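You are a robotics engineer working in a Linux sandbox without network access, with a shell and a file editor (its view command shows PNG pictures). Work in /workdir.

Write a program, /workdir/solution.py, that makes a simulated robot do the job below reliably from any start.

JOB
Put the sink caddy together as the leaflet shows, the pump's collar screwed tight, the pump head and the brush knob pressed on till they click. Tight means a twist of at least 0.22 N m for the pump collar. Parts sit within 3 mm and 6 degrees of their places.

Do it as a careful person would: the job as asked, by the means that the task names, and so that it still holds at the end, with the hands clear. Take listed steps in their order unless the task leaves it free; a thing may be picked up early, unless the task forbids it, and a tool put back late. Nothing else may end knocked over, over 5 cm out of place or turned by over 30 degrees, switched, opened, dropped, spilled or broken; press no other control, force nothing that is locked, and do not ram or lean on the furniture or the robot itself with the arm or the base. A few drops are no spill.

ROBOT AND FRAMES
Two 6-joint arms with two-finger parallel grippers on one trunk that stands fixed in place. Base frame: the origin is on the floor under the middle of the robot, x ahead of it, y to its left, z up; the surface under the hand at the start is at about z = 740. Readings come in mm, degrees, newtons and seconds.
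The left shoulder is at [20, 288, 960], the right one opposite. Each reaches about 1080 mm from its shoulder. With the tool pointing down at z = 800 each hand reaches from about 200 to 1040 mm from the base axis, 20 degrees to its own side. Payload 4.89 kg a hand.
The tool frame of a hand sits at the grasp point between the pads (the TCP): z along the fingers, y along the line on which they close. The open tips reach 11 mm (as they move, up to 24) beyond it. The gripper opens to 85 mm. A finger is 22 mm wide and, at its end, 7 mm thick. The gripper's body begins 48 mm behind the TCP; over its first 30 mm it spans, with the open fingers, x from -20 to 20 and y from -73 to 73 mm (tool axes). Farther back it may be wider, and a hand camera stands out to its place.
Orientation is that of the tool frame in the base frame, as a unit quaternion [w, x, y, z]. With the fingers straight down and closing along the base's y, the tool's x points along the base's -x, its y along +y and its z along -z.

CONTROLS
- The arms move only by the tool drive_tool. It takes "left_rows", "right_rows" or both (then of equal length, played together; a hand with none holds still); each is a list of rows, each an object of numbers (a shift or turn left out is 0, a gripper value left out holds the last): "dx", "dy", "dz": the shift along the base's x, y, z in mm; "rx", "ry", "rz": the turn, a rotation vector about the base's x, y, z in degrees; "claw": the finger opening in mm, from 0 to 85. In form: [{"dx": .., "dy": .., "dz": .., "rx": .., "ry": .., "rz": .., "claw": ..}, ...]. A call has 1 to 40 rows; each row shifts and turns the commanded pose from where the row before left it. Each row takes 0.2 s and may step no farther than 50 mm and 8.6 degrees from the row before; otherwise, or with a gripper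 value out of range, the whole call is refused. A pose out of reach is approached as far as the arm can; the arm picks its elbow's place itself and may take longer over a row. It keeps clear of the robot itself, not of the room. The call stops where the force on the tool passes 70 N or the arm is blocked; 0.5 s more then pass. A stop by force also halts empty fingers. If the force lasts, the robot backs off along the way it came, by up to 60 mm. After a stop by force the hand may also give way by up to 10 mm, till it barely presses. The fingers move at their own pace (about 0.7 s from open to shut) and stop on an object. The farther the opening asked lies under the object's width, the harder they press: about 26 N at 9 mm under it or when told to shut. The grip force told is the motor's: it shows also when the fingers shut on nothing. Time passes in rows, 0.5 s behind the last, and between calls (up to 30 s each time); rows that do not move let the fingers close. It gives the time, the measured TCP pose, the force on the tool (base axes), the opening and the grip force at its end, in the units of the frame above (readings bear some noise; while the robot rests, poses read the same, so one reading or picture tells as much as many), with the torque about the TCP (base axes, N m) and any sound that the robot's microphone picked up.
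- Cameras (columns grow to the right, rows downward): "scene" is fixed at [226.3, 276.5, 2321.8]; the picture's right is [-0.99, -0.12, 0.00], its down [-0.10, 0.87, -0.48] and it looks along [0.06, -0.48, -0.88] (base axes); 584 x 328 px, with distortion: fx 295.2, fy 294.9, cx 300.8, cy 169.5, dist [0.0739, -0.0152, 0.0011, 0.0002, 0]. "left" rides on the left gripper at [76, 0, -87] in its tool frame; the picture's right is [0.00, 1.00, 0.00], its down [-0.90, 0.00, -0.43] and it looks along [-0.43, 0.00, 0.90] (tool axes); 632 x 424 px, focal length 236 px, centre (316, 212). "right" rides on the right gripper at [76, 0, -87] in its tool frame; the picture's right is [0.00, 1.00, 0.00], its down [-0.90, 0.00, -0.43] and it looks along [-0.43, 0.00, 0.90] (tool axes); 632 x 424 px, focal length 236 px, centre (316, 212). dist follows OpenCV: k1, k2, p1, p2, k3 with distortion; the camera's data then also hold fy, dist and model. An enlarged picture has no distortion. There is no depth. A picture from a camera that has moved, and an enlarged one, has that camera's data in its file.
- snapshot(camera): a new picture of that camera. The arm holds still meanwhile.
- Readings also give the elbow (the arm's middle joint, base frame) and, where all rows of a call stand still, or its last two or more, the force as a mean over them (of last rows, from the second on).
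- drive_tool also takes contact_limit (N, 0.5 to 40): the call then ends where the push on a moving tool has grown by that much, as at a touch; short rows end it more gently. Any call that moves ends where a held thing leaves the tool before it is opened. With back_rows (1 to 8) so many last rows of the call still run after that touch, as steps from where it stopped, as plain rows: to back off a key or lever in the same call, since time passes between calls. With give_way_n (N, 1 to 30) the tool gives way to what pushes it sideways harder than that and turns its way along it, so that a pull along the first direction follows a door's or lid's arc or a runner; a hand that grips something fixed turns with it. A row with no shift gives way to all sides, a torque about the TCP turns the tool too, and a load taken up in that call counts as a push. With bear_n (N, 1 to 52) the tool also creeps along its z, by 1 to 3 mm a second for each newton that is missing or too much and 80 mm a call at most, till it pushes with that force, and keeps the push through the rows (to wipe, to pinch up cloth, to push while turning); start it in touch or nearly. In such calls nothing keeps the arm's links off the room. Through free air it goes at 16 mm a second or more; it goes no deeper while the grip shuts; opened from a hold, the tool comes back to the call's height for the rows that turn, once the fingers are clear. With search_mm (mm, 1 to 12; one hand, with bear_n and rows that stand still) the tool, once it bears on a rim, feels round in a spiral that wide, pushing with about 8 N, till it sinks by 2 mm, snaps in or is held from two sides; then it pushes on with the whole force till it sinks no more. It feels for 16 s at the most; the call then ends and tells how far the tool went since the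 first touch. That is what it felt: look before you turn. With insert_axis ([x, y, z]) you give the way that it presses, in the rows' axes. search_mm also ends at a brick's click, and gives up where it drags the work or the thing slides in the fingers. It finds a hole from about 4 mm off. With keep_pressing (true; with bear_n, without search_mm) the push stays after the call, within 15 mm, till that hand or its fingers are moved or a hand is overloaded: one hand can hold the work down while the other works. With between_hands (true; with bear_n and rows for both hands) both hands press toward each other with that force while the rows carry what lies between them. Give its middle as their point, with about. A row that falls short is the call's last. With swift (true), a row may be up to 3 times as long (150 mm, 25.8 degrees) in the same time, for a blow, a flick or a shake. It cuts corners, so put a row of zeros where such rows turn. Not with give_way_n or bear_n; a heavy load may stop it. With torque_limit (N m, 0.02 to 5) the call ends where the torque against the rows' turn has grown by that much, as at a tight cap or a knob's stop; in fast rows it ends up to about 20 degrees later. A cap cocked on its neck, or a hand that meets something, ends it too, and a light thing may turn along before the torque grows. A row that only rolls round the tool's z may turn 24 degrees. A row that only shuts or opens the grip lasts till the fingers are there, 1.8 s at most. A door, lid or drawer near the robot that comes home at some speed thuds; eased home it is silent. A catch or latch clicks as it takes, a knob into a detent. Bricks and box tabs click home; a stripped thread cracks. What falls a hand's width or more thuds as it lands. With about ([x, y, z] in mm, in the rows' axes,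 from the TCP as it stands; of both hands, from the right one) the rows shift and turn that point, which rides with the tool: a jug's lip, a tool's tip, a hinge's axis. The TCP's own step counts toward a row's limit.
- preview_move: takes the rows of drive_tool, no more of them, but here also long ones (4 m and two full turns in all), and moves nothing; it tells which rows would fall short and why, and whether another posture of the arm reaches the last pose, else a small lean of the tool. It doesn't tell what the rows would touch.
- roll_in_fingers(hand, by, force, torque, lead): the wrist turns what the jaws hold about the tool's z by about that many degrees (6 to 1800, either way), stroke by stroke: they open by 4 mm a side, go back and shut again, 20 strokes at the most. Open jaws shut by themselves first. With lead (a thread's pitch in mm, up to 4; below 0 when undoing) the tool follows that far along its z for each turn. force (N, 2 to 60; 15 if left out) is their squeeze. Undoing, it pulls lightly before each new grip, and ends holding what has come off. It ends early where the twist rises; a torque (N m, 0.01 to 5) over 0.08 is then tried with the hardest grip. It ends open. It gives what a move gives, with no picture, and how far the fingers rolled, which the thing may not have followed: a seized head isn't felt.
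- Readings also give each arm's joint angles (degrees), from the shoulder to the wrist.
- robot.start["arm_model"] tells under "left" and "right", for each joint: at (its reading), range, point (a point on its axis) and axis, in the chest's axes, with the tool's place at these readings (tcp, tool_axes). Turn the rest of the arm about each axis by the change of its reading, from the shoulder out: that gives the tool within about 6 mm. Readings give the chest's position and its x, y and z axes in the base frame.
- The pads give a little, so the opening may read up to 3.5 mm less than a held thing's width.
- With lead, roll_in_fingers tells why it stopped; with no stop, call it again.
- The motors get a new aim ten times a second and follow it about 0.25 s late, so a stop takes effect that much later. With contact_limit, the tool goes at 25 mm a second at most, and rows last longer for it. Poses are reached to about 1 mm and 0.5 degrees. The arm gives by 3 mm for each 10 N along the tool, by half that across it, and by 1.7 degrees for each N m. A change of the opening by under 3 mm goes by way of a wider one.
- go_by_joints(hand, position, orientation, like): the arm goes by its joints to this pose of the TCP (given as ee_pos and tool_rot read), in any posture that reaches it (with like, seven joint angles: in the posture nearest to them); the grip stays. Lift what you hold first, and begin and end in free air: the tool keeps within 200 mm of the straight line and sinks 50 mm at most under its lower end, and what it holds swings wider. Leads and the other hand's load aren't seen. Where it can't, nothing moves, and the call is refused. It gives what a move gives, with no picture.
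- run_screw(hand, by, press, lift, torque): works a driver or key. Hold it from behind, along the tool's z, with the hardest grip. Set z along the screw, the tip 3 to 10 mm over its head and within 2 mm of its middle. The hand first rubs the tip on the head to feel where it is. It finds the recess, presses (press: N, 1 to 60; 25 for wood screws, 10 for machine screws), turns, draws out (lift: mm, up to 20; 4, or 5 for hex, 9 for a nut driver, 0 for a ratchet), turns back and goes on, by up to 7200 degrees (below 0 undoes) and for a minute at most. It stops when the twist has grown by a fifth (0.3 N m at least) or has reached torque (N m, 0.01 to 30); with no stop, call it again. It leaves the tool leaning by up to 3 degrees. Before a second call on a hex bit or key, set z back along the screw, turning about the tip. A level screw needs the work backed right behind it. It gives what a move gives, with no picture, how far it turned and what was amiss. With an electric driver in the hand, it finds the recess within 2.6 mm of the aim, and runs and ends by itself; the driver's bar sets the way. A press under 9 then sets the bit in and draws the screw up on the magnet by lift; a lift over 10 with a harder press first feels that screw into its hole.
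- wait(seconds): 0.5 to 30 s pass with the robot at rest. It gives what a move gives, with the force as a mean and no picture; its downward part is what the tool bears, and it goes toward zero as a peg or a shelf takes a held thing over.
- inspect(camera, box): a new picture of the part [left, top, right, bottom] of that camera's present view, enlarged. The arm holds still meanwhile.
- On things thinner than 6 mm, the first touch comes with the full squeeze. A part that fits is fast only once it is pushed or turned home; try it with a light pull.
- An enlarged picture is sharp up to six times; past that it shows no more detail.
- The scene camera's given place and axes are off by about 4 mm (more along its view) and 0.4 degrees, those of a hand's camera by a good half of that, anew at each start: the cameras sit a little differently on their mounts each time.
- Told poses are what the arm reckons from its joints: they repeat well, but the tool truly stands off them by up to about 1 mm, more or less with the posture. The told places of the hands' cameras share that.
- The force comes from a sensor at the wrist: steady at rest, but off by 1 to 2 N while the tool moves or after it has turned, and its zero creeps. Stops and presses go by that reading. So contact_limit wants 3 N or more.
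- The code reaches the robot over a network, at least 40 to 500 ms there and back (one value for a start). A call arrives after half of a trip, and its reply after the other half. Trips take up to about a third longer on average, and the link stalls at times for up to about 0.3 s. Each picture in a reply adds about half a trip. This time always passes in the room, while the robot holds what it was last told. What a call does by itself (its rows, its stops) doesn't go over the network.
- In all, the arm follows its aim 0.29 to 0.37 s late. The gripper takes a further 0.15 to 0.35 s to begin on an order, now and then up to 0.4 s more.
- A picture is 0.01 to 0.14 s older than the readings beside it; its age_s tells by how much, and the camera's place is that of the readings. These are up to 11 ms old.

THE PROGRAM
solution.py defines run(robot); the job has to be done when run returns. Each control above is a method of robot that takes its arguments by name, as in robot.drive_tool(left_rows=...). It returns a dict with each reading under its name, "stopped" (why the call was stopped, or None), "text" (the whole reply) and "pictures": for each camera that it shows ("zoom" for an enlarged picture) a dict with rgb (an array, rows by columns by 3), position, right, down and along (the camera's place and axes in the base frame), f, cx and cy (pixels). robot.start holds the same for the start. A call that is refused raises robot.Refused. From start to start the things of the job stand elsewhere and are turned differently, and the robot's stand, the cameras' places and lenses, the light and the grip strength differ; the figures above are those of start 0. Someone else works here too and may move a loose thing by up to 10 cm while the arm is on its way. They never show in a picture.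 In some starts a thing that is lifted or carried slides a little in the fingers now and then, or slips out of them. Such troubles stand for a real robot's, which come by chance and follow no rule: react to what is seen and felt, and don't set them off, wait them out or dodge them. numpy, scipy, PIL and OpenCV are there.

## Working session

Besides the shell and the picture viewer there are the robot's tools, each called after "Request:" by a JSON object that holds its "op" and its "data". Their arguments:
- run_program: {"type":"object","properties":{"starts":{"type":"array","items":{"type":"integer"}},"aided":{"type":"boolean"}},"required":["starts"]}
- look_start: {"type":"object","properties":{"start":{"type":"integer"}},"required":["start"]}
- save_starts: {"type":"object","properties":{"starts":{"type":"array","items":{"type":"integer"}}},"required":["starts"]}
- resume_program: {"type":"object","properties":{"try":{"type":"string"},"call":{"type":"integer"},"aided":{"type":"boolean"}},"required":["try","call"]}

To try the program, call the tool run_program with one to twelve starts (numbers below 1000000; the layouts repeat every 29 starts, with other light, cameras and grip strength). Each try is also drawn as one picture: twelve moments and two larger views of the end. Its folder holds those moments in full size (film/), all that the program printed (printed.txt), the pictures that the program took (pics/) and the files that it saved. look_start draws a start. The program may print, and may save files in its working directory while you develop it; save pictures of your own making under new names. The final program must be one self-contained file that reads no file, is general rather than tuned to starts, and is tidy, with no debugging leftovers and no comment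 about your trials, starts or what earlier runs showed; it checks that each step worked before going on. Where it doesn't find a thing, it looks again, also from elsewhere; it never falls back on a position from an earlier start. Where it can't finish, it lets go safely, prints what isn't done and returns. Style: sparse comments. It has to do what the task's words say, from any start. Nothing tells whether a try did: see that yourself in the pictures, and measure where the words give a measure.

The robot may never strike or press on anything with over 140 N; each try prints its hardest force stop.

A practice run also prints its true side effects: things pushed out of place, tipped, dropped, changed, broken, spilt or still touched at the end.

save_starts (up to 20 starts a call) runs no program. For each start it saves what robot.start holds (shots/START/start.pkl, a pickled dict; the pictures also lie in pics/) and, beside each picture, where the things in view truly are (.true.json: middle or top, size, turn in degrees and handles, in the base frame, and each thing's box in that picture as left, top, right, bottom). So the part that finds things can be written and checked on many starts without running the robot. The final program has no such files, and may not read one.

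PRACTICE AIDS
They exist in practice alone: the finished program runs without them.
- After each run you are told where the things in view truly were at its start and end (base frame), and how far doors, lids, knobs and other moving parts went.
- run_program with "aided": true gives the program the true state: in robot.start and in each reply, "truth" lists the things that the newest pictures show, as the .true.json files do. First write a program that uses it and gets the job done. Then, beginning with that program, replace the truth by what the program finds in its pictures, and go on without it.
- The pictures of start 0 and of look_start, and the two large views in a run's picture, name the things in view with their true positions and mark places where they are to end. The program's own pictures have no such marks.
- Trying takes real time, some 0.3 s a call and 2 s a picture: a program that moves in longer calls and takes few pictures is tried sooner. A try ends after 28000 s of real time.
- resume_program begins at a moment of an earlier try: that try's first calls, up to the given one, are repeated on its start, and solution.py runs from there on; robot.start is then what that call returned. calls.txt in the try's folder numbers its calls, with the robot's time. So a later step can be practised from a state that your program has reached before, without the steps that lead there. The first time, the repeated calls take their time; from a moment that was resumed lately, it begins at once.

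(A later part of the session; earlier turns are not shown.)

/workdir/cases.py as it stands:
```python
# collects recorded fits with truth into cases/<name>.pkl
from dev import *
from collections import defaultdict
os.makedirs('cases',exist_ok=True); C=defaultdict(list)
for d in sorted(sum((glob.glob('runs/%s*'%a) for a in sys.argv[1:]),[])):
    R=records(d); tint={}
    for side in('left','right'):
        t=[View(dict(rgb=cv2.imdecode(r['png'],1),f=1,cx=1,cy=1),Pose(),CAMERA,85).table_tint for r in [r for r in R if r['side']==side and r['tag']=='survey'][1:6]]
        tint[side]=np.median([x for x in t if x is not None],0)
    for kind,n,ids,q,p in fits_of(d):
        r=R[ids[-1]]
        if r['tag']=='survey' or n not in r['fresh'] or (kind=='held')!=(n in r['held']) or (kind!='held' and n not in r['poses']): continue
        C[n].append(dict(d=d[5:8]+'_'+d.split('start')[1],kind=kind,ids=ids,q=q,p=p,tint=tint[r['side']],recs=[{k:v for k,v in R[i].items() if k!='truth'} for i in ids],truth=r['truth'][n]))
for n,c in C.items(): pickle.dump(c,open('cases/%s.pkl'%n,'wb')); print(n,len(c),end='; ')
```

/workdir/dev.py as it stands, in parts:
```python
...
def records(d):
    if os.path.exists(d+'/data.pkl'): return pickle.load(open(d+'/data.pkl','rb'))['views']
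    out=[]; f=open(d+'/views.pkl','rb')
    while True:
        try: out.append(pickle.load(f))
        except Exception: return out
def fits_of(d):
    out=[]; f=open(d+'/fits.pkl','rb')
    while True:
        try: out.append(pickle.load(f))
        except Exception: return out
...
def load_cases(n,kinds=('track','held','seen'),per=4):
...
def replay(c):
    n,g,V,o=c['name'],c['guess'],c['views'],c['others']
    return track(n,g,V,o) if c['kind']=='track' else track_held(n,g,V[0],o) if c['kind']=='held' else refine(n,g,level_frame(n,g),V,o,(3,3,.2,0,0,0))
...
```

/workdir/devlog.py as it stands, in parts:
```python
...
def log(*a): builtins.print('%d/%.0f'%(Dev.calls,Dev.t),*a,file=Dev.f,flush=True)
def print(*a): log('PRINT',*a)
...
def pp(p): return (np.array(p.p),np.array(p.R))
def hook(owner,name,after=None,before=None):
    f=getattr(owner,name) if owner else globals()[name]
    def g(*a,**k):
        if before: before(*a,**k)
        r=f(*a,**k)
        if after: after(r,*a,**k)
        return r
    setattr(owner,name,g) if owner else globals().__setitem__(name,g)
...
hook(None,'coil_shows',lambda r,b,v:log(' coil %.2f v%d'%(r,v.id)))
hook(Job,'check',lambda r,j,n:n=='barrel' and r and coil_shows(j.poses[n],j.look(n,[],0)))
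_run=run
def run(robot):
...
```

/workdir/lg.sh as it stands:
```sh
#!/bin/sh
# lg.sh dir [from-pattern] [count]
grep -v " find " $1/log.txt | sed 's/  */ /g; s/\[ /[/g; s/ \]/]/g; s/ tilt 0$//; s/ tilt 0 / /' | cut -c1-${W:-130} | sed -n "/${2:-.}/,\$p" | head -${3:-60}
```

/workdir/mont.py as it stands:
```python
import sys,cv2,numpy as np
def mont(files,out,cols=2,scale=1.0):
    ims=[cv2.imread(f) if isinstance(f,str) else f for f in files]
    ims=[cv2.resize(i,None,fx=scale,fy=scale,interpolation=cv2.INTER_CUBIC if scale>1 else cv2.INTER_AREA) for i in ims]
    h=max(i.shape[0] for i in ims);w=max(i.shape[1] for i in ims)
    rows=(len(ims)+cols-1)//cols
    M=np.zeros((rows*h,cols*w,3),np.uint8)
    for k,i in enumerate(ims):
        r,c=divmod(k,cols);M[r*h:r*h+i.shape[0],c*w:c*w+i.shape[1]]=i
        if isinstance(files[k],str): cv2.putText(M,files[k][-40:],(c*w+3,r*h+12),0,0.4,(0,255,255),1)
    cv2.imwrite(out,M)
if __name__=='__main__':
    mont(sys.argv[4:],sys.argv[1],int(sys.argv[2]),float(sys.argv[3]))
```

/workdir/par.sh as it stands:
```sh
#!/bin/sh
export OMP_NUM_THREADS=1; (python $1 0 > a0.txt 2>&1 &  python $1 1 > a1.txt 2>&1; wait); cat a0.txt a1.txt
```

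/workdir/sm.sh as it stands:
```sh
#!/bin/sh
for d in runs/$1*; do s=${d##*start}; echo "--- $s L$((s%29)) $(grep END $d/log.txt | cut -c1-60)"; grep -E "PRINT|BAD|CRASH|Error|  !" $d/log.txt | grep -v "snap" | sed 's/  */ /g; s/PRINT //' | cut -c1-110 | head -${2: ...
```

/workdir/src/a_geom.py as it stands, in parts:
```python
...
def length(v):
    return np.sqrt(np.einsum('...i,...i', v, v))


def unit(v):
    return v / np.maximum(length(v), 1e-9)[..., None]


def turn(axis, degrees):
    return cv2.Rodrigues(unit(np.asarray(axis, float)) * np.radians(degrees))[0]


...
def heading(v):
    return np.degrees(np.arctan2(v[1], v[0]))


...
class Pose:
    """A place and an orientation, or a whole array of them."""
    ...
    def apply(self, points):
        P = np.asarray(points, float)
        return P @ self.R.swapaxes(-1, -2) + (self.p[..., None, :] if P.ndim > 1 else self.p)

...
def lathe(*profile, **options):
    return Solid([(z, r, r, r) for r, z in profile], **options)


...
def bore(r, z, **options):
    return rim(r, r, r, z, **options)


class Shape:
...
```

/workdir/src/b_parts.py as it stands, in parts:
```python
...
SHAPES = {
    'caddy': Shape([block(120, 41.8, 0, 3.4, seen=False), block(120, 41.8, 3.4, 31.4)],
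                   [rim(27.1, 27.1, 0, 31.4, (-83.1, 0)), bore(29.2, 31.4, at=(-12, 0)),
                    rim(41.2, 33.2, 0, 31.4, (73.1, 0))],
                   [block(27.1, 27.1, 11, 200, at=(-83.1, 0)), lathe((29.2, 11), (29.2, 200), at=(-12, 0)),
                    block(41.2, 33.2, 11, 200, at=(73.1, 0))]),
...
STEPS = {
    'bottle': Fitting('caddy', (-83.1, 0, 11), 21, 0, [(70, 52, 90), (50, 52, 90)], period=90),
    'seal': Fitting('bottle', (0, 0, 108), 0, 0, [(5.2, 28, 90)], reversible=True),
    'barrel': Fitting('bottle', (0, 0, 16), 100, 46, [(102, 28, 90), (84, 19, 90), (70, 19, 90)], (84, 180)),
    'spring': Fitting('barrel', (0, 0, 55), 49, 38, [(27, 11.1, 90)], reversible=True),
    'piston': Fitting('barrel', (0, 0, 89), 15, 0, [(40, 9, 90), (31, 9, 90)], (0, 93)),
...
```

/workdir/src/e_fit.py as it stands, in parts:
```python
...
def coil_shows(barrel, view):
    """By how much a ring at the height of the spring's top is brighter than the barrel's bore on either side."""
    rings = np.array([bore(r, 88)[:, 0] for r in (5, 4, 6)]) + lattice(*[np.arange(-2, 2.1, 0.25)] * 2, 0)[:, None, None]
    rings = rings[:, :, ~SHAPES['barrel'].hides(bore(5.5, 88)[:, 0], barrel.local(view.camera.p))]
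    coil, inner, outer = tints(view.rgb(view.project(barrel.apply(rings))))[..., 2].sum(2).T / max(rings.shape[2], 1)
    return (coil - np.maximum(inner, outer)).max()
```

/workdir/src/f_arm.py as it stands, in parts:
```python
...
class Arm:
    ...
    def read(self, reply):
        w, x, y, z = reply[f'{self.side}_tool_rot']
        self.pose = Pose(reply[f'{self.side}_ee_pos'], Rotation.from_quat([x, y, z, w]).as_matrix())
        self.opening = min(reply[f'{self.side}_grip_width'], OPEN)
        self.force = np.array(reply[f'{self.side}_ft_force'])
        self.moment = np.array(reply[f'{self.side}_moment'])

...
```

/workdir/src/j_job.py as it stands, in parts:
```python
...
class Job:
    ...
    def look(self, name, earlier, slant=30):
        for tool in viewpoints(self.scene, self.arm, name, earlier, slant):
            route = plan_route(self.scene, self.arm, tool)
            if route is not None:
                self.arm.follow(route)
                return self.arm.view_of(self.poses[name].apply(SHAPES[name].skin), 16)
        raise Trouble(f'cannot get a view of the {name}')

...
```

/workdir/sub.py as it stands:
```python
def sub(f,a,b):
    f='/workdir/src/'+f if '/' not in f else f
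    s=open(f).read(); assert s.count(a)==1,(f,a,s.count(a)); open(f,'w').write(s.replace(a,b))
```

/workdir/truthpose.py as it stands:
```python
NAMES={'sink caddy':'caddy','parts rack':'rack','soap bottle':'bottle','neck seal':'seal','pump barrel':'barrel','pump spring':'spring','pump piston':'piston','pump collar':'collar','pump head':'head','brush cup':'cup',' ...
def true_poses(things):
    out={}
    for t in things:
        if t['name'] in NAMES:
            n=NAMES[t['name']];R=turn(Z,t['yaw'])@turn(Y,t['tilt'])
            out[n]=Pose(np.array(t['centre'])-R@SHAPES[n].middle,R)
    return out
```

Request:
{"op": "run_program", "data": {"starts": [175,176,178,187,190,179,181,182,183,184], "aided": true}}

```text
start 175: the program ran to its end; ended at 1108 s after 490 calls; force stops 0; side effects: none; picture: runs/033_start175/film.png
truly, at the start (base frame, mm): sink caddy middle [763.0, -46.0, 756.0], turned -91.0 degrees; drain grid middle [822.0, -281.0, 756.0], turned -56.0 degrees; sponge fin middle [893.0, 118.0, 799.0], turned -84.0 degrees; brush cup middle [692.0, -244.0, 758.0], turned -110.0 degrees; brush head middle [661.0, 7.0, 769.0], turned -82.0 degrees; soap bottle middle [875.0, 31.0, 794.0], turned 158.0 degrees; neck seal middle [902.0, 276.0, 744.0], turned 42.0 degrees; pump barrel middle [960.0, 125.0, 814.0], turned -84.0 degrees; pump spring middle [765.0, 132.0, 757.0], turned -141.0 degrees; pump piston middle [963.0, 29.0, 765.0], turned 131.0 degrees; brush knob middle [911.0, -159.0, 763.0], turned -58.0 degrees; pump collar middle [845.0, 325.0, 754.0], turned -84.0 degrees; pump head middle [771.0, 238.0, 751.0], turned -2.0 degrees; cracked seal middle [700.0, 470.0, 745.0], turned -90.0 degrees; new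 seal middle [700.0, 560.0, 745.0], turned -90.0 degrees; scrap tray middle [860.0, 500.0, 752.0], turned -90.0 degrees
truly, at the end (base frame, mm): sink caddy middle [763.0, -46.0, 756.0], turned -91.0 degrees; drain grid middle [762.0, -119.0, 767.0], turned -92.0 degrees; sponge fin middle [762.0, -119.0, 791.0], turned -92.0 degrees; brush cup middle [764.0, -34.0, 769.0], turned -50.0 degrees; brush head middle [763.0, -35.0, 784.0], turned -111.0 degrees; soap bottle middle [765.0, 37.0, 805.0], turned 177.0 degrees; neck seal middle [765.0, 37.0, 863.0], turned 22.0 degrees; pump barrel middle [765.0, 37.0, 819.0], turned -92.0 degrees; pump spring middle [764.0, 37.0, 839.0], turned -145.0 degrees; pump piston middle [765.0, 37.0, 881.0], turned 124.0 degrees; brush knob middle [763.0, -35.0, 824.0], turned -13.0 degrees; pump collar middle [765.0, 37.0, 859.0], turned -81.0 degrees; pump head middle [751.0, 37.0, 906.0], turned -91.0 degrees; cracked seal middle [700.0, 470.0, 745.0], turned -90.0 degrees

start 176: the program crashed; ended at 352 s after 139 calls; force stops 0; side effects: sc barrel is still touched; picture: runs/033_start176/film.png
truly, at the start (base frame, mm): sink caddy middle [780.0, -40.0, 756.0], turned -90.0 degrees; drain grid middle [843.0, -327.0, 756.0], turned 165.0 degrees; sponge fin middle [901.0, 94.0, 799.0], turned -74.0 degrees; brush cup middle [788.0, -229.0, 758.0], turned -175.0 degrees; brush head middle [952.0, -316.0, 769.0], turned 53.0 degrees; soap bottle middle [728.0, 264.0, 794.0], turned -75.0 degrees; neck seal middle [816.0, 179.0, 744.0], turned 22.0 degrees; pump barrel middle [908.0, 145.0, 772.0], turned 113.0 degrees; pump spring middle [687.0, -59.0, 757.0], turned -37.0 degrees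; pump piston middle [751.0, 116.0, 765.0], turned 10.0 degrees; brush knob middle [881.0, -122.0, 763.0], turned 39.0 degrees; pump collar middle [653.0, 5.0, 754.0], turned -82.0 degrees; pump head middle [641.0, -180.0, 751.0], turned -107.0 degrees; cracked seal middle [700.0, 470.0, 745.0], turned -90.0 degrees
truly, at the end (base frame, mm): sink caddy middle [780.0, -40.0, 756.0], turned -90.0 degrees; drain grid middle [843.0, -327.0, 756.0], turned 165.0 degrees; sponge fin middle [901.0, 94.0, 799.0], turned -74.0 degrees; brush cup middle [788.0, -229.0, 758.0], turned -175.0 degrees; brush head middle [952.0, -316.0, 769.0], turned 53.0 degrees; soap bottle middle [780.0, 42.0, 805.0], turned -90.0 degrees; neck seal middle [779.0, 43.0, 863.0], turned 21.0 degrees; pump barrel middle [779.0, 42.0, 867.0], turned 63.0 degrees; pump spring middle [687.0, -59.0, 757.0], turned -37.0 degrees; pump piston middle [751.0, 116.0, 765.0], turned 10.0 degrees; brush knob middle [881.0, -122.0, 763.0], turned 39.0 degrees; pump collar middle [653.0, 5.0, 754.0], turned -82.0 degrees; pump head middle [641.0, -180.0, 751.0], turned -107.0 degrees; parts rack middle [931.0, 129.0, 770.0], turned -74.0 degrees; leaflet middle [1133.0, -127.0, 873.0], turned -94.0 degrees
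Traceback (most recent call last):
  File "solution.py", line 1787, in run
    try: _run(robot)
         ~~~~^^^^^^^
  File "solution.py", line 1698, in run
    job.assemble()
    ~~~~~~~~~~~~^^
  File "solution.py", line 1689, in assemble
    if self.work(True):
       ~~~~~~~~~^^^^^^
  File "solution.py", line 1677, in work
    if self.advance(name):
       ~~~~~~~~~~~~^^^^^^
  File "solution.py", line 1740, in g
    r=f(*a,**k)
  File "solution.py", line 1651, in advance
    return not other and self.carry(name, self.seat) and self.check(name)
                         ~~~~~~~~~~^^^^^^^^^^^^^^^^^
  File "solution.py", line 1612, in carry
    self.insert(name, goal.part[grasp], goal.drop[grasp])
    ~~~~~~~~~~~^^^^^^^^^^^^^^^^^^^^^^^^^^^^^^^^^^^^^^^^^^
  File "solution.py", line 1474, in insert
    self.lower(target + drop * Z, step.entry - drop, slack, 0 if drop else 1.5)
    ~~~~~~~~~~^^^^^^^^^^^^^^^^^^^^^^^^^^^^^^^^^^^^^^^^^^^^^^^^^^^^^^^^^^^^^^^^^
  File "solution.py", line 1425, in lower
    self.look_at_held(bumped=True)
    ~~~~~~~~~~~~~~~~~^^^^^^^^^^^^^
  File "solution.py", line 1739, in g
    if before: before(*a,**k)
               ~~~~~~^^^^^^^^
TypeError: <lambda>() got an unexpected keyword argument 'bumped'

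start 178: the program crashed; ended at 345 s after 126 calls; force stops 0; side effects: sc barrel is still touched; picture: runs/033_start178/film.png
truly, at the start (base frame, mm): sink caddy middle [717.0, 27.0, 756.0], turned 175.0 degrees; drain grid middle [676.0, -140.0, 756.0], turned -25.0 degrees; sponge fin middle [786.0, 277.0, 799.0], turned -95.0 degrees; brush cup middle [716.0, 167.0, 758.0], turned 170.0 degrees; brush head middle [942.0, -31.0, 769.0], turned -71.0 degrees; soap bottle middle [711.0, 433.0, 794.0], turned -71.0 degrees; neck seal middle [877.0, -18.0, 744.0], turned -66.0 degrees; pump barrel middle [831.0, 335.0, 772.0], turned -115.0 degrees; pump piston middle [658.0, 265.0, 765.0], turned 78.0 degrees; brush knob middle [915.0, -108.0, 763.0], turned -98.0 degrees; pump collar middle [792.0, 183.0, 754.0], turned 3.0 degrees; pump head middle [616.0, 368.0, 751.0], turned -97.0 degrees; cracked seal middle [700.0, 570.0, 745.0], turned -90.0 degrees; new seal middle [700.0, 660.0, 745.0], turned -90.0 degrees; scrap tray middle [860.0, 600.0, 752.0], turned -90.0 degrees; parts rack middle [826.0, 299.0, 770.0], turned -95.0 degrees
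truly, at the end (base frame, mm): sink caddy middle [717.0, 27.0, 756.0], turned 175.0 degrees; drain grid middle [676.0, -140.0, 756.0], turned -25.0 degrees; sponge fin middle [786.0, 277.0, 799.0], turned -95.0 degrees; brush cup middle [716.0, 167.0, 758.0], turned 170.0 degrees; brush head middle [942.0, -31.0, 769.0], turned -71.0 degrees; soap bottle middle [800.0, 20.0, 805.0], turned -95.0 degrees; neck seal middle [799.0, 20.0, 863.0], turned -66.0 degrees; pump barrel middle [800.0, 19.0, 868.0], turned 3.0 degrees; pump piston middle [658.0, 265.0, 765.0], turned 78.0 degrees; brush knob middle [915.0, -108.0, 763.0], turned -98.0 degrees; pump collar middle [792.0, 183.0, 754.0], turned 3.0 degrees; pump head middle [616.0, 368.0, 751.0], turned -97.0 degrees; parts rack middle [826.0, 299.0, 770.0], turned -95.0 degrees; leaflet middle [1109.0, -49.0, 873.0], turned -90.0 degrees
Traceback (most recent call last):
  File "solution.py", line 1787, in run
    try: _run(robot)
         ~~~~^^^^^^^
  File "solution.py", line 1698, in run
    job.assemble()
    ~~~~~~~~~~~~^^
  File "solution.py", line 1689, in assemble
    if self.work(True):
       ~~~~~~~~~^^^^^^
  File "solution.py", line 1677, in work
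    if self.advance(name):
       ~~~~~~~~~~~~^^^^^^
  File "solution.py", line 1740, in g
    r=f(*a,**k)
  File "solution.py", line 1651, in advance
    return not other and self.carry(name, self.seat) and self.check(name)
                         ~~~~~~~~~~^^^^^^^^^^^^^^^^^
  File "solution.py", line 1612, in carry
    self.insert(name, goal.part[grasp], goal.drop[grasp])
    ~~~~~~~~~~~^^^^^^^^^^^^^^^^^^^^^^^^^^^^^^^^^^^^^^^^^^
  File "solution.py", line 1474, in insert
    self.lower(target + drop * Z, step.entry - drop, slack, 0 if drop else 1.5)
    ~~~~~~~~~~^^^^^^^^^^^^^^^^^^^^^^^^^^^^^^^^^^^^^^^^^^^^^^^^^^^^^^^^^^^^^^^^^
  File "solution.py", line 1425, in lower
    self.look_at_held(bumped=True)
    ~~~~~~~~~~~~~~~~~^^^^^^^^^^^^^
  File "solution.py", line 1739, in g
    if before: before(*a,**k)
               ~~~~~~^^^^^^^^
TypeError: <lambda>() got an unexpected keyword argument 'bumped'

start 187: the program crashed; ended at 277 s after 130 calls; force stops 0; side effects: sc barrel is still touched; picture: runs/033_start187/film.png
truly, at the start (base frame, mm): sink caddy middle [799.0, -138.0, 756.0], turned -90.0 degrees; drain grid middle [866.0, -360.0, 756.0], turned 117.0 degrees; sponge fin middle [839.0, 71.0, 799.0], turned -85.0 degrees; brush cup middle [922.0, -145.0, 758.0], turned 31.0 degrees; brush head middle [720.0, -314.0, 769.0], turned 20.0 degrees; soap bottle middle [726.0, 251.0, 794.0], turned 23.0 degrees; neck seal middle [758.0, 53.0, 744.0], turned 46.0 degrees; pump barrel middle [952.0, 181.0, 749.0], turned 84.0 degrees; pump spring middle [675.0, 39.0, 757.0], turned -59.0 degrees; pump piston middle [657.0, -74.0, 765.0], turned -129.0 degrees; brush knob middle [635.0, -235.0, 763.0], turned 2.0 degrees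; pump collar middle [669.0, -163.0, 754.0], turned -95.0 degrees; pump head middle [684.0, 149.0, 751.0], turned 5.0 degrees; cracked seal middle [700.0, 370.0, 745.0], turned -90.0 degrees; new seal middle [700.0, 460.0, 745.0], turned -90.0 degrees; scrap tray middle [860.0, 400.0, 752.0], turned -90.0 degrees
truly, at the end (base frame, mm): sink caddy middle [799.0, -138.0, 756.0], turned -90.0 degrees; drain grid middle [866.0, -360.0, 756.0], turned 117.0 degrees; sponge fin middle [839.0, 71.0, 799.0], turned -85.0 degrees; brush cup middle [922.0, -145.0, 758.0], turned 31.0 degrees; brush head middle [720.0, -314.0, 769.0], turned 20.0 degrees; soap bottle middle [799.0, -55.0, 805.0], turned 0.0 degrees; neck seal middle [798.0, -56.0, 863.0], turned 30.0 degrees; pump barrel middle [799.0, -56.0, 868.0], turned -162.0 degrees; pump spring middle [675.0, 39.0, 757.0], turned -59.0 degrees; pump piston middle [657.0, -74.0, 765.0], turned -129.0 degrees; brush knob middle [635.0, -235.0, 763.0], turned 2.0 degrees; pump collar middle [669.0, -163.0, 754.0], turned -95.0 degrees; pump head middle [684.0, 149.0, 751.0], turned 5.0 degrees; parts rack middle [875.0, 99.0, 770.0], turned -85.0 degrees; leaflet middle [1079.0, -142.0, 873.0], turned -89.0 degrees
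Traceback (most recent call last):
  File "solution.py", line 1787, in run
    try: _run(robot)
         ~~~~^^^^^^^
  File "solution.py", line 1698, in run
    job.assemble()
    ~~~~~~~~~~~~^^
  File "solution.py", line 1689, in assemble
    if self.work(True):
       ~~~~~~~~~^^^^^^
  File "solution.py", line 1677, in work
    if self.advance(name):
       ~~~~~~~~~~~~^^^^^^
  File "solution.py", line 1740, in g
    r=f(*a,**k)
  File "solution.py", line 1651, in advance
    return not other and self.carry(name, self.seat) and self.check(name)
                         ~~~~~~~~~~^^^^^^^^^^^^^^^^^
  File "solution.py", line 1612, in carry
    self.insert(name, goal.part[grasp], goal.drop[grasp])
    ~~~~~~~~~~~^^^^^^^^^^^^^^^^^^^^^^^^^^^^^^^^^^^^^^^^^^
  File "solution.py", line 1474, in insert
    self.lower(target + drop * Z, step.entry - drop, slack, 0 if drop else 1.5)
    ~~~~~~~~~~^^^^^^^^^^^^^^^^^^^^^^^^^^^^^^^^^^^^^^^^^^^^^^^^^^^^^^^^^^^^^^^^^
  File "solution.py", line 1425, in lower
    self.look_at_held(bumped=True)
    ~~~~~~~~~~~~~~~~~^^^^^^^^^^^^^
  File "solution.py", line 1739, in g
    if before: before(*a,**k)
               ~~~~~~^^^^^^^^
TypeError: <lambda>() got an unexpected keyword argument 'bumped'

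start 190: the program crashed; ended at 283 s after 128 calls; force stops 0; side effects: sc barrel is still touched; picture: runs/033_start190/film.png
truly, at the start (base frame, mm): sink caddy middle [867.0, -254.0, 756.0], turned -69.0 degrees; drain grid middle [731.0, -256.0, 756.0], turned 85.0 degrees; sponge fin middle [808.0, -38.0, 799.0], turned -84.0 degrees; brush cup middle [685.0, -117.0, 758.0], turned 24.0 degrees; brush head middle [846.0, -438.0, 769.0], turned -22.0 degrees; soap bottle middle [673.0, 120.0, 794.0], turned -113.0 degrees; neck seal middle [947.0, -13.0, 744.0], turned 121.0 degrees; pump barrel middle [875.0, -32.0, 814.0], turned -84.0 degrees; pump spring middle [628.0, 17.0, 757.0], turned 145.0 degrees; brush knob middle [916.0, -507.0, 763.0], turned 51.0 degrees; pump collar middle [735.0, -19.0, 754.0], turned -165.0 degrees; pump head middle [810.0, 160.0, 751.0], turned -154.0 degrees; cracked seal middle [700.0, 270.0, 745.0], turned -90.0 degrees; new seal middle [700.0, 360.0, 745.0], turned -90.0 degrees
truly, at the end (base frame, mm): sink caddy middle [867.0, -254.0, 756.0], turned -69.0 degrees; drain grid middle [731.0, -256.0, 756.0], turned 85.0 degrees; sponge fin middle [808.0, -38.0, 799.0], turned -84.0 degrees; brush cup middle [685.0, -117.0, 758.0], turned 24.0 degrees; brush head middle [846.0, -438.0, 769.0], turned -22.0 degrees; soap bottle middle [837.0, -177.0, 805.0], turned -159.0 degrees; neck seal middle [835.0, -177.0, 863.0], turned 162.0 degrees; pump barrel middle [836.0, -177.0, 867.0], turned -84.0 degrees; pump spring middle [628.0, 17.0, 757.0], turned 145.0 degrees; pump piston middle [904.0, -99.0, 765.0], turned 74.0 degrees; brush knob middle [916.0, -507.0, 763.0], turned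 51.0 degrees; pump collar middle [735.0, -19.0, 754.0], turned -165.0 degrees; pump head middle [810.0, 160.0, 751.0], turned -154.0 degrees; parts rack middle [843.0, -10.0, 770.0], turned -84.0 degrees; leaflet middle [1104.0, -181.0, 873.0], turned -87.0 degrees; new seal middle [700.0, 360.0, 745.0], turned -90.0 degrees
Traceback (most recent call last):
  File "solution.py", line 1787, in run
    try: _run(robot)
         ~~~~^^^^^^^
  File "solution.py", line 1698, in run
    job.assemble()
    ~~~~~~~~~~~~^^
  File "solution.py", line 1689, in assemble
    if self.work(True):
       ~~~~~~~~~^^^^^^
  File "solution.py", line 1677, in work
    if self.advance(name):
       ~~~~~~~~~~~~^^^^^^
  File "solution.py", line 1740, in g
    r=f(*a,**k)
  File "solution.py", line 1651, in advance
    return not other and self.carry(name, self.seat) and self.check(name)
                         ~~~~~~~~~~^^^^^^^^^^^^^^^^^
  File "solution.py", line 1612, in carry
    self.insert(name, goal.part[grasp], goal.drop[grasp])
    ~~~~~~~~~~~^^^^^^^^^^^^^^^^^^^^^^^^^^^^^^^^^^^^^^^^^^
  File "solution.py", line 1474, in insert
    self.lower(target + drop * Z, step.entry - drop, slack, 0 if drop else 1.5)
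    ~~~~~~~~~~^^^^^^^^^^^^^^^^^^^^^^^^^^^^^^^^^^^^^^^^^^^^^^^^^^^^^^^^^^^^^^^^^
  File "solution.py", line 1425, in lower
    self.look_at_held(bumped=True)
    ~~~~~~~~~~~~~~~~~^^^^^^^^^^^^^
  File "solution.py", line 1739, in g
    if before: before(*a,**k)
               ~~~~~~^^^^^^^^
TypeError: <lambda>() got an unexpected keyword argument 'bumped'

start 179: the program ran to its end; ended at 1145 s after 457 calls; force stops 0; side effects: none; picture: runs/033_start179/film.png
truly, at the start (base frame, mm): sink caddy middle [828.0, -124.0, 756.0], turned -26.0 degrees; drain grid middle [634.0, -312.0, 756.0], turned -70.0 degrees; sponge fin middle [743.0, 101.0, 799.0], turned -126.0 degrees; brush cup middle [901.0, -290.0, 758.0], turned 85.0 degrees; brush head middle [648.0, -175.0, 769.0], turned -91.0 degrees; soap bottle middle [636.0, 277.0, 794.0], turned 92.0 degrees; neck seal middle [715.0, 277.0, 744.0], turned 121.0 degrees; pump barrel middle [799.0, 61.0, 814.0], turned -126.0 degrees; pump spring middle [705.0, 216.0, 757.0], turned -70.0 degrees; pump piston middle [737.0, 218.0, 765.0], turned 121.0 degrees; brush knob middle [755.0, -256.0, 763.0], turned -57.0 degrees; pump collar middle [733.0, 401.0, 754.0], turned -30.0 degrees; pump head middle [662.0, 4.0, 751.0], turned 98.0 degrees; parts rack middle [789.0, 99.0, 770.0], turned -126.0 degrees; cracked seal middle [700.0, 470.0, 745.0], turned -90.0 degrees
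truly, at the end (base frame, mm): sink caddy middle [828.0, -124.0, 756.0], turned -26.0 degrees; drain grid middle [894.0, -156.0, 767.0], turned -26.0 degrees; sponge fin middle [893.0, -157.0, 791.0], turned -26.0 degrees; brush cup middle [818.0, -119.0, 769.0], turned 24.0 degrees; brush head middle [817.0, -120.0, 784.0], turned -161.0 degrees; soap bottle middle [753.0, -88.0, 805.0], turned 62.0 degrees; neck seal middle [753.0, -88.0, 863.0], turned 102.0 degrees; pump barrel middle [753.0, -88.0, 819.0], turned -146.0 degrees; pump spring middle [752.0, -88.0, 839.0], turned -132.0 degrees; pump piston middle [753.0, -88.0, 881.0], turned 81.0 degrees; brush knob middle [817.0, -120.0, 824.0], turned -117.0 degrees; pump collar middle [753.0, -88.0, 859.0], turned -75.0 degrees; pump head middle [747.0, -101.0, 906.0], turned -25.0 degrees; cracked seal middle [700.0, 470.0, 745.0], turned -90.0 degrees

start 181: the program ran to its end; ended at 1257 s after 499 calls; force stops 0; side effects: none; picture: runs/033_start181/film.png
truly, at the start (base frame, mm): sink caddy middle [746.0, -19.0, 756.0], turned 3.0 degrees; drain grid middle [828.0, -170.0, 756.0], turned -25.0 degrees; sponge fin middle [821.0, 245.0, 799.0], turned -90.0 degrees; brush cup middle [878.0, 152.0, 758.0], turned 111.0 degrees; brush head middle [923.0, -106.0, 769.0], turned 161.0 degrees; soap bottle middle [813.0, 395.0, 794.0], turned -106.0 degrees; neck seal middle [687.0, 310.0, 744.0], turned -6.0 degrees; pump barrel middle [848.0, 283.0, 772.0], turned 77.0 degrees; pump spring middle [736.0, 263.0, 757.0], turned 88.0 degrees; pump piston middle [664.0, 218.0, 765.0], turned 0.0 degrees; brush knob middle [704.0, 165.0, 763.0], turned -179.0 degrees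; pump collar middle [622.0, 352.0, 754.0], turned -18.0 degrees; pump head middle [916.0, -28.0, 751.0], turned 167.0 degrees; cracked seal middle [700.0, 570.0, 745.0], turned -90.0 degrees; parts rack middle [859.0, 270.0, 770.0], turned -90.0 degrees
truly, at the end (base frame, mm): sink caddy middle [746.0, -19.0, 756.0], turned 3.0 degrees; drain grid middle [818.0, -15.0, 767.0], turned 3.0 degrees; sponge fin middle [818.0, -15.0, 791.0], turned -177.0 degrees; brush cup middle [735.0, -19.0, 769.0], turned -11.0 degrees; brush head middle [734.0, -19.0, 784.0], turned -95.0 degrees; soap bottle middle [663.0, -23.0, 805.0], turned -88.0 degrees; neck seal middle [663.0, -23.0, 863.0], turned -42.0 degrees; pump barrel middle [663.0, -23.0, 819.0], turned 22.0 degrees; pump spring middle [662.0, -24.0, 839.0], turned 44.0 degrees; pump piston middle [663.0, -23.0, 881.0], turned -41.0 degrees; brush knob middle [734.0, -19.0, 824.0], turned 166.0 degrees; pump collar middle [663.0, -23.0, 859.0], turned -46.0 degrees; pump head middle [663.0, -37.0, 906.0], turned 3.0 degrees

start 182: the program ran to its end; ended at 1050 s after 470 calls; force stops 0; side effects: none; picture: runs/033_start182/film.png
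truly, at the start (base frame, mm): sink caddy middle [817.0, -85.0, 756.0], turned -10.0 degrees; drain grid middle [723.0, -365.0, 756.0], turned -33.0 degrees; sponge fin middle [805.0, 143.0, 799.0], turned -92.0 degrees; brush cup middle [629.0, -128.0, 758.0], turned -87.0 degrees; brush head middle [746.0, -250.0, 769.0], turned 156.0 degrees; soap bottle middle [750.0, 325.0, 794.0], turned -127.0 degrees; neck seal middle [832.0, 61.0, 744.0], turned 109.0 degrees; pump barrel middle [867.0, 187.0, 772.0], turned 150.0 degrees; pump spring middle [631.0, 27.0, 757.0], turned -83.0 degrees; pump piston middle [910.0, 77.0, 765.0], turned -11.0 degrees; brush knob middle [680.0, 31.0, 763.0], turned 73.0 degrees; pump collar middle [629.0, 128.0, 754.0], turned -37.0 degrees; pump head middle [664.0, -255.0, 751.0], turned -104.0 degrees; parts rack middle [844.0, 166.0, 770.0], turned -92.0 degrees; cracked seal middle [700.0, 420.0, 745.0], turned -90.0 degrees
truly, at the end (base frame, mm): sink caddy middle [817.0, -85.0, 756.0], turned -10.0 degrees; drain grid middle [889.0, -97.0, 767.0], turned -10.0 degrees; sponge fin middle [889.0, -98.0, 791.0], turned -10.0 degrees; brush cup middle [806.0, -84.0, 769.0], turned -146.0 degrees; brush head middle [806.0, -83.0, 784.0], turned 111.0 degrees; soap bottle middle [735.0, -71.0, 805.0], turned -101.0 degrees; neck seal middle [735.0, -71.0, 863.0], turned 105.0 degrees; pump barrel middle [735.0, -71.0, 819.0], turned 5.0 degrees; pump spring middle [736.0, -71.0, 839.0], turned -86.0 degrees; pump piston middle [735.0, -72.0, 881.0], turned -34.0 degrees; brush knob middle [806.0, -83.0, 824.0], turned -2.0 degrees; pump collar middle [735.0, -71.0, 859.0], turned -112.0 degrees; pump head middle [733.0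, -85.0, 906.0], turned -9.0 degrees; cracked seal middle [700.0, 420.0, 745.0], turned -90.0 degrees; new seal middle [700.0, 510.0, 745.0], turned -90.0 degrees

start 183: the program crashed; ended at 1084 s after 415 calls; force stops 0; side effects: sc head is still touched; picture: runs/033_start183/film.png
truly, at the start (base frame, mm): sink caddy middle [780.0, -140.0, 756.0], turned -90.0 degrees; drain grid middle [661.0, -338.0, 756.0], turned 154.0 degrees; sponge fin middle [889.0, 43.0, 799.0], turned -55.0 degrees; brush cup middle [881.0, -357.0, 758.0], turned 32.0 degrees; brush head middle [963.0, -224.0, 769.0], turned -100.0 degrees; soap bottle middle [651.0, -114.0, 794.0], turned -105.0 degrees; neck seal middle [682.0, -27.0, 744.0], turned 16.0 degrees; pump barrel middle [945.0, 81.0, 814.0], turned -55.0 degrees; pump spring middle [711.0, -37.0, 746.0], turned -109.0 degrees; pump piston middle [736.0, 16.0, 765.0], turned -109.0 degrees; brush knob middle [763.0, -338.0, 763.0], turned -44.0 degrees; pump collar middle [634.0, 52.0, 754.0], turned -22.0 degrees; pump head middle [895.0, -125.0, 751.0], turned 38.0 degrees; cracked seal middle [700.0, 370.0, 745.0], turned -90.0 degrees
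truly, at the end (base frame, mm): sink caddy middle [780.0, -140.0, 756.0], turned -90.0 degrees; drain grid middle [661.0, -338.0, 756.0], turned 154.0 degrees; sponge fin middle [889.0, 43.0, 799.0], turned -55.0 degrees; brush cup middle [881.0, -357.0, 758.0], turned 32.0 degrees; brush head middle [963.0, -224.0, 769.0], turned -100.0 degrees; soap bottle middle [780.0, -57.0, 805.0], turned -92.0 degrees; neck seal middle [780.0, -57.0, 863.0], turned -1.0 degrees; pump barrel middle [780.0, -57.0, 819.0], turned -71.0 degrees; pump spring middle [780.0, -56.0, 839.0], turned -169.0 degrees; pump piston middle [779.0, -57.0, 882.0], turned -82.0 degrees; brush knob middle [763.0, -338.0, 763.0], turned -44.0 degrees; pump collar middle [780.0, -57.0, 859.0], turned -64.0 degrees; pump head middle [766.0, -57.0, 916.0], turned -91.0 degrees; parts rack middle [906.0, 85.0, 770.0], turned -55.0 degrees; leaflet middle [1136.0, -172.0, 873.0], turned -98.0 degrees; new seal middle [700.0, 460.0, 745.0], turned -90.0 degrees
Traceback (most recent call last):
  File "solution.py", line 1787, in run
    try: _run(robot)
         ~~~~^^^^^^^
  File "solution.py", line 1698, in run
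    job.assemble()
    ~~~~~~~~~~~~^^
  File "solution.py", line 1689, in assemble
    if self.work(True):
       ~~~~~~~~~^^^^^^
  File "solution.py", line 1677, in work
    if self.advance(name):
       ~~~~~~~~~~~~^^^^^^
  File "solution.py", line 1740, in g
    r=f(*a,**k)
  File "solution.py", line 1651, in advance
    return not other and self.carry(name, self.seat) and self.check(name)
                         ~~~~~~~~~~^^^^^^^^^^^^^^^^^
  File "solution.py", line 1612, in carry
    self.insert(name, goal.part[grasp], goal.drop[grasp])
    ~~~~~~~~~~~^^^^^^^^^^^^^^^^^^^^^^^^^^^^^^^^^^^^^^^^^^
  File "solution.py", line 1470, in insert
    self.lower(target, step.entry, step.entry - 3.5, 0)
    ~~~~~~~~~~^^^^^^^^^^^^^^^^^^^^^^^^^^^^^^^^^^^^^^^^^
  File "solution.py", line 1425, in lower
    self.look_at_held(bumped=True)
    ~~~~~~~~~~~~~~~~~^^^^^^^^^^^^^
  File "solution.py", line 1739, in g
    if before: before(*a,**k)
               ~~~~~~^^^^^^^^
TypeError: <lambda>() got an unexpected keyword argument 'bumped'

start 184: the program crashed; ended at 276 s after 130 calls; force stops 0; side effects: sc barrel is still touched; picture: runs/033_start184/film.png
truly, at the start (base frame, mm): sink caddy middle [750.0, -83.0, 756.0], turned -96.0 degrees; drain grid middle [691.0, -320.0, 756.0], turned -86.0 degrees; sponge fin middle [787.0, 167.0, 799.0], turned -126.0 degrees; brush cup middle [815.0, -306.0, 758.0], turned -62.0 degrees; brush head middle [896.0, -215.0, 769.0], turned -127.0 degrees; soap bottle middle [902.0, -41.0, 794.0], turned 90.0 degrees; neck seal middle [623.0, -214.0, 744.0], turned 3.0 degrees; pump barrel middle [830.0, 110.0, 772.0], turned 46.0 degrees; pump spring middle [658.0, -79.0, 757.0], turned 116.0 degrees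; pump piston middle [840.0, 295.0, 765.0], turned -38.0 degrees; brush knob middle [631.0, -17.0, 763.0], turned 8.0 degrees; pump collar middle [983.0, 126.0, 754.0], turned 118.0 degrees; pump head middle [674.0, 165.0, 751.0], turned -121.0 degrees; parts rack middle [832.0, 164.0, 770.0], turned -126.0 degrees; cracked seal middle [700.0, 420.0, 745.0], turned -90.0 degrees
truly, at the end (base frame, mm): sink caddy middle [750.0, -83.0, 756.0], turned -96.0 degrees; drain grid middle [691.0, -320.0, 756.0], turned -86.0 degrees; sponge fin middle [787.0, 167.0, 799.0], turned -126.0 degrees; brush cup middle [815.0, -306.0, 758.0], turned -62.0 degrees; brush head middle [896.0, -215.0, 769.0], turned -127.0 degrees; soap bottle middle [758.0, 0.0, 805.0], turned 84.0 degrees; neck seal middle [757.0, 1.0, 863.0], turned 34.0 degrees; pump barrel middle [757.0, 0.0, 868.0], turned 116.0 degrees; pump spring middle [658.0, -79.0, 757.0], turned 116.0 degrees; pump piston middle [840.0, 295.0, 765.0], turned -38.0 degrees; brush knob middle [631.0, -17.0, 763.0], turned 8.0 degrees; pump collar middle [983.0, 126.0, 754.0], turned 118.0 degrees; pump head middle [674.0, 165.0, 751.0], turned -121.0 degrees; parts rack middle [832.0, 165.0, 770.0], turned -126.0 degrees; leaflet middle [1124.0, -71.0, 873.0], turned -89.0 degrees; cracked seal middle [700.0, 420.0, 745.0], turned -90.0 degrees
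Traceback (most recent call last):
  File "solution.py", line 1787, in run
    try: _run(robot)
         ~~~~^^^^^^^
  File "solution.py", line 1698, in run
    job.assemble()
    ~~~~~~~~~~~~^^
  File "solution.py", line 1689, in assemble
    if self.work(True):
       ~~~~~~~~~^^^^^^
  File "solution.py", line 1677, in work
    if self.advance(name):
       ~~~~~~~~~~~~^^^^^^
  File "solution.py", line 1740, in g
    r=f(*a,**k)
  File "solution.py", line 1651, in advance
    return not other and self.carry(name, self.seat) and self.check(name)
                         ~~~~~~~~~~^^^^^^^^^^^^^^^^^
  File "solution.py", line 1612, in carry
    self.insert(name, goal.part[grasp], goal.drop[grasp])
    ~~~~~~~~~~~^^^^^^^^^^^^^^^^^^^^^^^^^^^^^^^^^^^^^^^^^^
  File "solution.py", line 1474, in insert
    self.lower(target + drop * Z, step.entry - drop, slack, 0 if drop else 1.5)
    ~~~~~~~~~~^^^^^^^^^^^^^^^^^^^^^^^^^^^^^^^^^^^^^^^^^^^^^^^^^^^^^^^^^^^^^^^^^
  File "solution.py", line 1425, in lower
    self.look_at_held(bumped=True)
    ~~~~~~~~~~~~~~~~~^^^^^^^^^^^^^
  File "solution.py", line 1739, in g
    if before: before(*a,**k)
               ~~~~~~^^^^^^^^
TypeError: <lambda>() got an unexpected keyword argument 'bumped'
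```

```bash
cd /workdir && python - <<'E'
from sub import sub
sub('/workdir/devlog.py','''        if before: before(*a,**k)
        r=f(*a,**k)
        if after: after(r,*a,**k)
''','''        if before: safely(before,*a,*k.values())
        r=f(*a,**k)
        if after: safely(after,r,*a,**k)
''')
sub('/workdir/devlog.py','def hook(','''def safely(f,*a,**k):
    try: f(*a,**k)
    except Exception as e: log('HOOK',repr(e))
def hook(''')
sub('/workdir/devlog.py',"hook(Job,'check',lambda r,j,n:n=='barrel' and r and coil_shows(j.poses[n],j.look(n,[],0)))\n","")
E
./sm.sh 033 6 | grep -v -E "CRASH|TypeError"; grep -h coil runs/033*/log.txt | awk '{printf "%s ",$3}'; echo
cat > t33.py <<'E'
from dev import *
from collections import defaultdict
B=defaultdict(list)
for d in sorted(sum((glob.glob('runs/%s*'%a) for a in sys.argv[1:]),[])):
    R=records(d); last={}
    for kind,n,ids,q,p in fits_of(d):
        r=R[ids[-1]]
        if r['tag']=='survey' or n not in r['fresh'] or r['truth'][n]['tilt']>5: continue
        e=Pose(*p).apply(SHAPES[n].middle)-r['truth'][n]['centre']
        if length(e)<3:
            a=heading(np.mean([unit(Pose(*p).p-R[i]['camera'][0]) for i in ids],0)); B[n,kind].append(e@turn(Z,a))
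for n in ['caddy',*STEPS]: print('%-7s'%n,*['%s n%d %s sd%s'%(k,len(B[n,k]),np.mean(B[n,k],0).round(1),np.std(B[n,k],0).round(1)[:2]) for k in ('track','held','seen') if B[n,k]])
E
OMP_NUM_THREADS=1 python t33.py 032 033 | sed 's/  */ /g; s/\[ /[/g'
```

```text
--- 175 L1 490/1108 END real 1154 cpu 93 MB 303 views 138
358/809 check brush BAD [ 1.4 -1.3 0.9]
362/818 check brush BAD [ 1.3 -1.1 0.3]
490/1108 done
--- 176 L2 139/352 END real 367 cpu 65 MB 251 views 51
--- 178 L4 126/345 END real 304 cpu 31 MB 250 views 48
--- 179 L5 457/1145 END real 1149 cpu 88 MB 293 views 125
457/1145 done
--- 181 L7 499/1257 END real 1239 cpu 130 MB 305 views 136
499/1257 done
--- 182 L8 470/1050 END real 1123 cpu 94 MB 284 views 132
470/1050 done
--- 183 L9 415/1084 END real 1016 cpu 82 MB 279 views 147
88/213 seal: no way to grasp the seal
349/935 ! None stopped in row 7 (right hand): the held thing left the tool; the commanded pose is now the
349/935 head: the head slipped
--- 184 L10 130/276 END real 247 cpu 33 MB 258 views 51
--- 187 L13 130/277 END real 279 cpu 27 MB 242 views 51
--- 190 L16 128/283 END real 271 cpu 24 MB 250 views 51
-0.10 0.65 -0.10 0.75 -0.10 0.40 -0.08 0.51 -0.05 0.95 
caddy track n38 [-0.4 0.1 -0.7] sd[0.5 0.5] seen n38 [0.1 0. -0.7] sd[0.4 0.5]
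bottle track n75 [-0.3 0.2 -0.2] sd[0.4 0.5] held n40 [0. 0.2 -0.1] sd[0.5 0.4] seen n60 [-0.2 0.1 -0.1] sd[0.5 0.5]
seal track n44 [-0. 0.2 0.3] sd[0.6 0.5] held n38 [0.5 0.1 -0.1] sd[0.5 0.5] seen n22 [-0. 0.2 0.3] sd[0.5 0.6]
barrel track n48 [-0.1 0.2 0.2] sd[0.4 0.5] held n34 [-0. 0.1 0.2] sd[0.5 0.5] seen n41 [-0.2 0.2 0.1] sd[0.5 0.5]
spring track n10 [-0.2 -0.1 -0.3] sd[0.4 0.6] held n17 [0.1 0.2 -0.2] sd[0.6 0.5] seen n10 [-0.4 0. -0.3] sd[0.4 0.5]
piston track n30 [-0.1 0.2 -0.1] sd[0.6 0.6] held n18 [0.1 0.3 -0.1] sd[0.6 0.5] seen n13 [-0.1 0.2 -0.2] sd[0.6 0.5]
collar track n21 [-0.2 0.1 0.6] sd[0.5 0.6] held n20 [0. 0.2 0. ] sd[0.4 0.5] seen n10 [-0.4 0.1 0.6] sd[0.5 0.5]
head track n32 [-0.1 0.2 0.3] sd[0.5 0.4] held n23 [0.1 -0. 0. ] sd[0.4 0.4] seen n13 [-0. 0.3 0. ] sd[0.5 0.4]
cup track n23 [-0.2 0. -0.4] sd[0.5 0.5] held n18 [0.2 -0.1 -0.3] sd[0.4 0.5] seen n21 [0. 0. -0.4] sd[0.4 0.4]
brush track n28 [-0.2 0.2 -0.2] sd[0.5 0.5] held n24 [0.1 0.1 -0.3] sd[0.4 0.5] seen n21 [-0. -0. -0.2] sd[0.4 0.6]
knob track n27 [-0.2 0.1 0. ] sd[0.5 0.5] held n18 [0.1 -0. -0.1] sd[0.4 0.5] seen n9 [-0. 0.3 -0.1] sd[0.5 0.5]
grid track n21 [-0.4 0.1 -0.2] sd[0.4 0.4] held n18 [0.3 0.1 -0.4] sd[0.5 0.4] seen n18 [-0.1 0. -0.1] sd[0.3 0.5]
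fin track n19 [-0.2 0. 0.1] sd[0.5 0.4] held n17 [0.2 0.1 -0.2] sd[0.5 0.3] seen n10 [-0.4 0. 0.1] sd[0.7 0.2]
```

```bash
cd /workdir && OMP_NUM_THREADS=1 python cases.py 028 032 033 >/dev/null; cat > t34.py <<'E'
exec(open('dev.py').read())
n='seal'; C=[c for c in load_cases(n,('held','track'),per=2) if c['real'] and c['truth']['tilt']<4]
V=[Shape([lathe((13.55, 0), (14.25, 0.25), (14.25, 7.3), (13.4, 8))], [bore(11.03, 8)]),
Shape([lathe((13.4, 0), (14.05, 0.6), (14.05, 7.4), (13.4, 8))], [bore(11.03, 8)]),
Shape([lathe((13.3, 0), (14.25, 0.8), (14.25, 7.2), (13.3, 8))], [bore(11.03, 8)]),
Shape([lathe((13.3, 0), (14.25, 0.8), (14.25, 7.2), (13.3, 8))], [bore(10.7, 7.5)]),
Shape([lathe((13.3, 0), (14.25, 0.8), (14.25, 7.2), (13.3, 8))], [bore(11.03, 8),bore(10.6, 0.6)],[lathe((10.8,-5),(10.8,20))]),
Shape([lathe((13.3, 0), (14.15, 0.7), (14.15, 7.3), (13.3, 8))], [bore(11.2, 8),bore(10.5, 0.6)],[lathe((10.8,-5),(10.8,20))])]
for k in range(int(sys.argv[1]),len(V),2):
    SHAPES[n]=V[k]; o=''
    for kind in ('held','track'):
        E=[]
        for c in C:
            if c['kind']!=kind: continue
            q,p=replay(c); e=p.apply(V[k].middle)-c['truth']['centre']; a=heading(np.mean([unit(p.p-v.camera.p) for v in c['views']],0))
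            if length(e)<3: E.append([*e@turn(Z,a),q])
        o+=' %s n%d %s sd %s'%(kind,len(E),np.mean(E,0),np.std(E,0)[:3])
    print(k,o,flush=True)
E
./par.sh t34.py; ./lg.sh runs/033_start183 "== head" 32
```

```text
0  held n57 [0.47 0.02 0.01 0.73] sd [0.52 0.46 0.64] track n60 [-0.02  0.15  0.29  0.79] sd [0.53 0.54 0.6 ]
2  held n57 [0.1  0.03 0.39 0.68] sd [0.57 0.46 0.76] track n60 [-0.05  0.15  0.27  0.77] sd [0.52 0.54 0.6 ]
4  held n57 [0.07 0.01 0.37 0.69] sd [0.62 0.46 0.72] track n60 [-0.06  0.15  0.19  0.74] sd [0.52 0.55 0.61]
1  held n56 [-0.14  0.01  0.69  0.66] sd [0.61 0.45 0.8 ] track n60 [-0.1   0.15  0.38  0.7 ] sd [0.52 0.54 0.6 ]
3  held n57 [0.11 0.02 0.35 0.58] sd [0.55 0.46 0.71] track n60 [-0.11  0.14  0.4   0.64] sd [0.53 0.56 0.6 ]
5  held n57 [0.08 0.01 0.35 0.65] sd [0.61 0.46 0.74] track n60 [-0.07  0.15  0.19  0.7 ] sd [0.53 0.54 0.6 ]
329/877 == head
336/904 track piston v110,111 q0.85 [780. -56.3 114.7] t0 y15 err [0. 0.7 -1.3]
340/912 track head v112,113 q0.71 [886.1 -114. -0.4] t0 y38 err [-0.6 0.4 -0.4] dyaw 0
340/912 pick head right w26 open48 cost 0.6
343/920 seen head v114 q0.72 [0.2 0.2 -0.]
348/932 held head v115 q0.79 d [-0.2 -0. -0.] r [-0. -0. -0.1] err [-0.1 1.3 -0.9] dyaw 1
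349/935 ! None stopped in row 7 (right hand): the held thing left the tool; the commanded pose is now the
349/935 PRINT head: the head slipped
390/1014 survey 24 [0.94, 0.96]
390/1014 track head v121,130,119,125 q0.01 [786.5 -52.8 152.5] t0 y-87 err [-94. 21.5 152.5] dyaw -123
390/1014 == head
396/1037 track piston v140,141 q0.77 [779.1 -56.3 114.3] t0 y15 err [-0.9 0.7 -1.7]
400/1044 track head v142,143 q0.72 [858.5 -63.3 -0.8] t0 y36 err [-0.7 0.7 -0.8] dyaw -0
400/1044 pick head right w26 open48 cost 1.3
403/1055 seen head v144 q0.72 [-0.4 0.3 0.]
409/1068 held head v145 q0.76 d [-0.3 0. -0.1] r [0. -0. -0.6] err [-1.1 0.3 -0.7] dyaw 0
411/1076 held head v146 q0.76 d [-0.1 -0. -0.] r [0. -0. 0.] err [0.2 0.4 -0.5] dyaw 0
411/1076 seen piston v146 q0.63 [0.4 -0.1 0.]
414/1082 feel 4 True left [-0.3 -0.3 8.2] F [0.5 0.1 1.1] foot 161.5
415/1084 CRASH solution.py", line 1677, in work
 if self.advance(name):
 ~~~~~~~~~~~~^^^^^^
 File "solution.py", line 1740, in g
 r=f(*a,**k)
 File "solution.py", line 1651, in advance
 return not other and self.carry(name, self.seat) and self.check(name)
 ~~~~~~~~~~^^^^^^^^^^^^^^^^^
 File "solution.py", line 1612, in carry
 self.insert(name, goal.part[grasp], goal.drop[grasp])
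 ~~~~~~~~~~~^^^^^^^^^^^^^^^^^^^^^^^^^^^^^^^^^^^^^^^^^^
 File "solution.py", line 1470, in insert
 self.lower(target, step.entry, step.entry - 3.5, 0)
```

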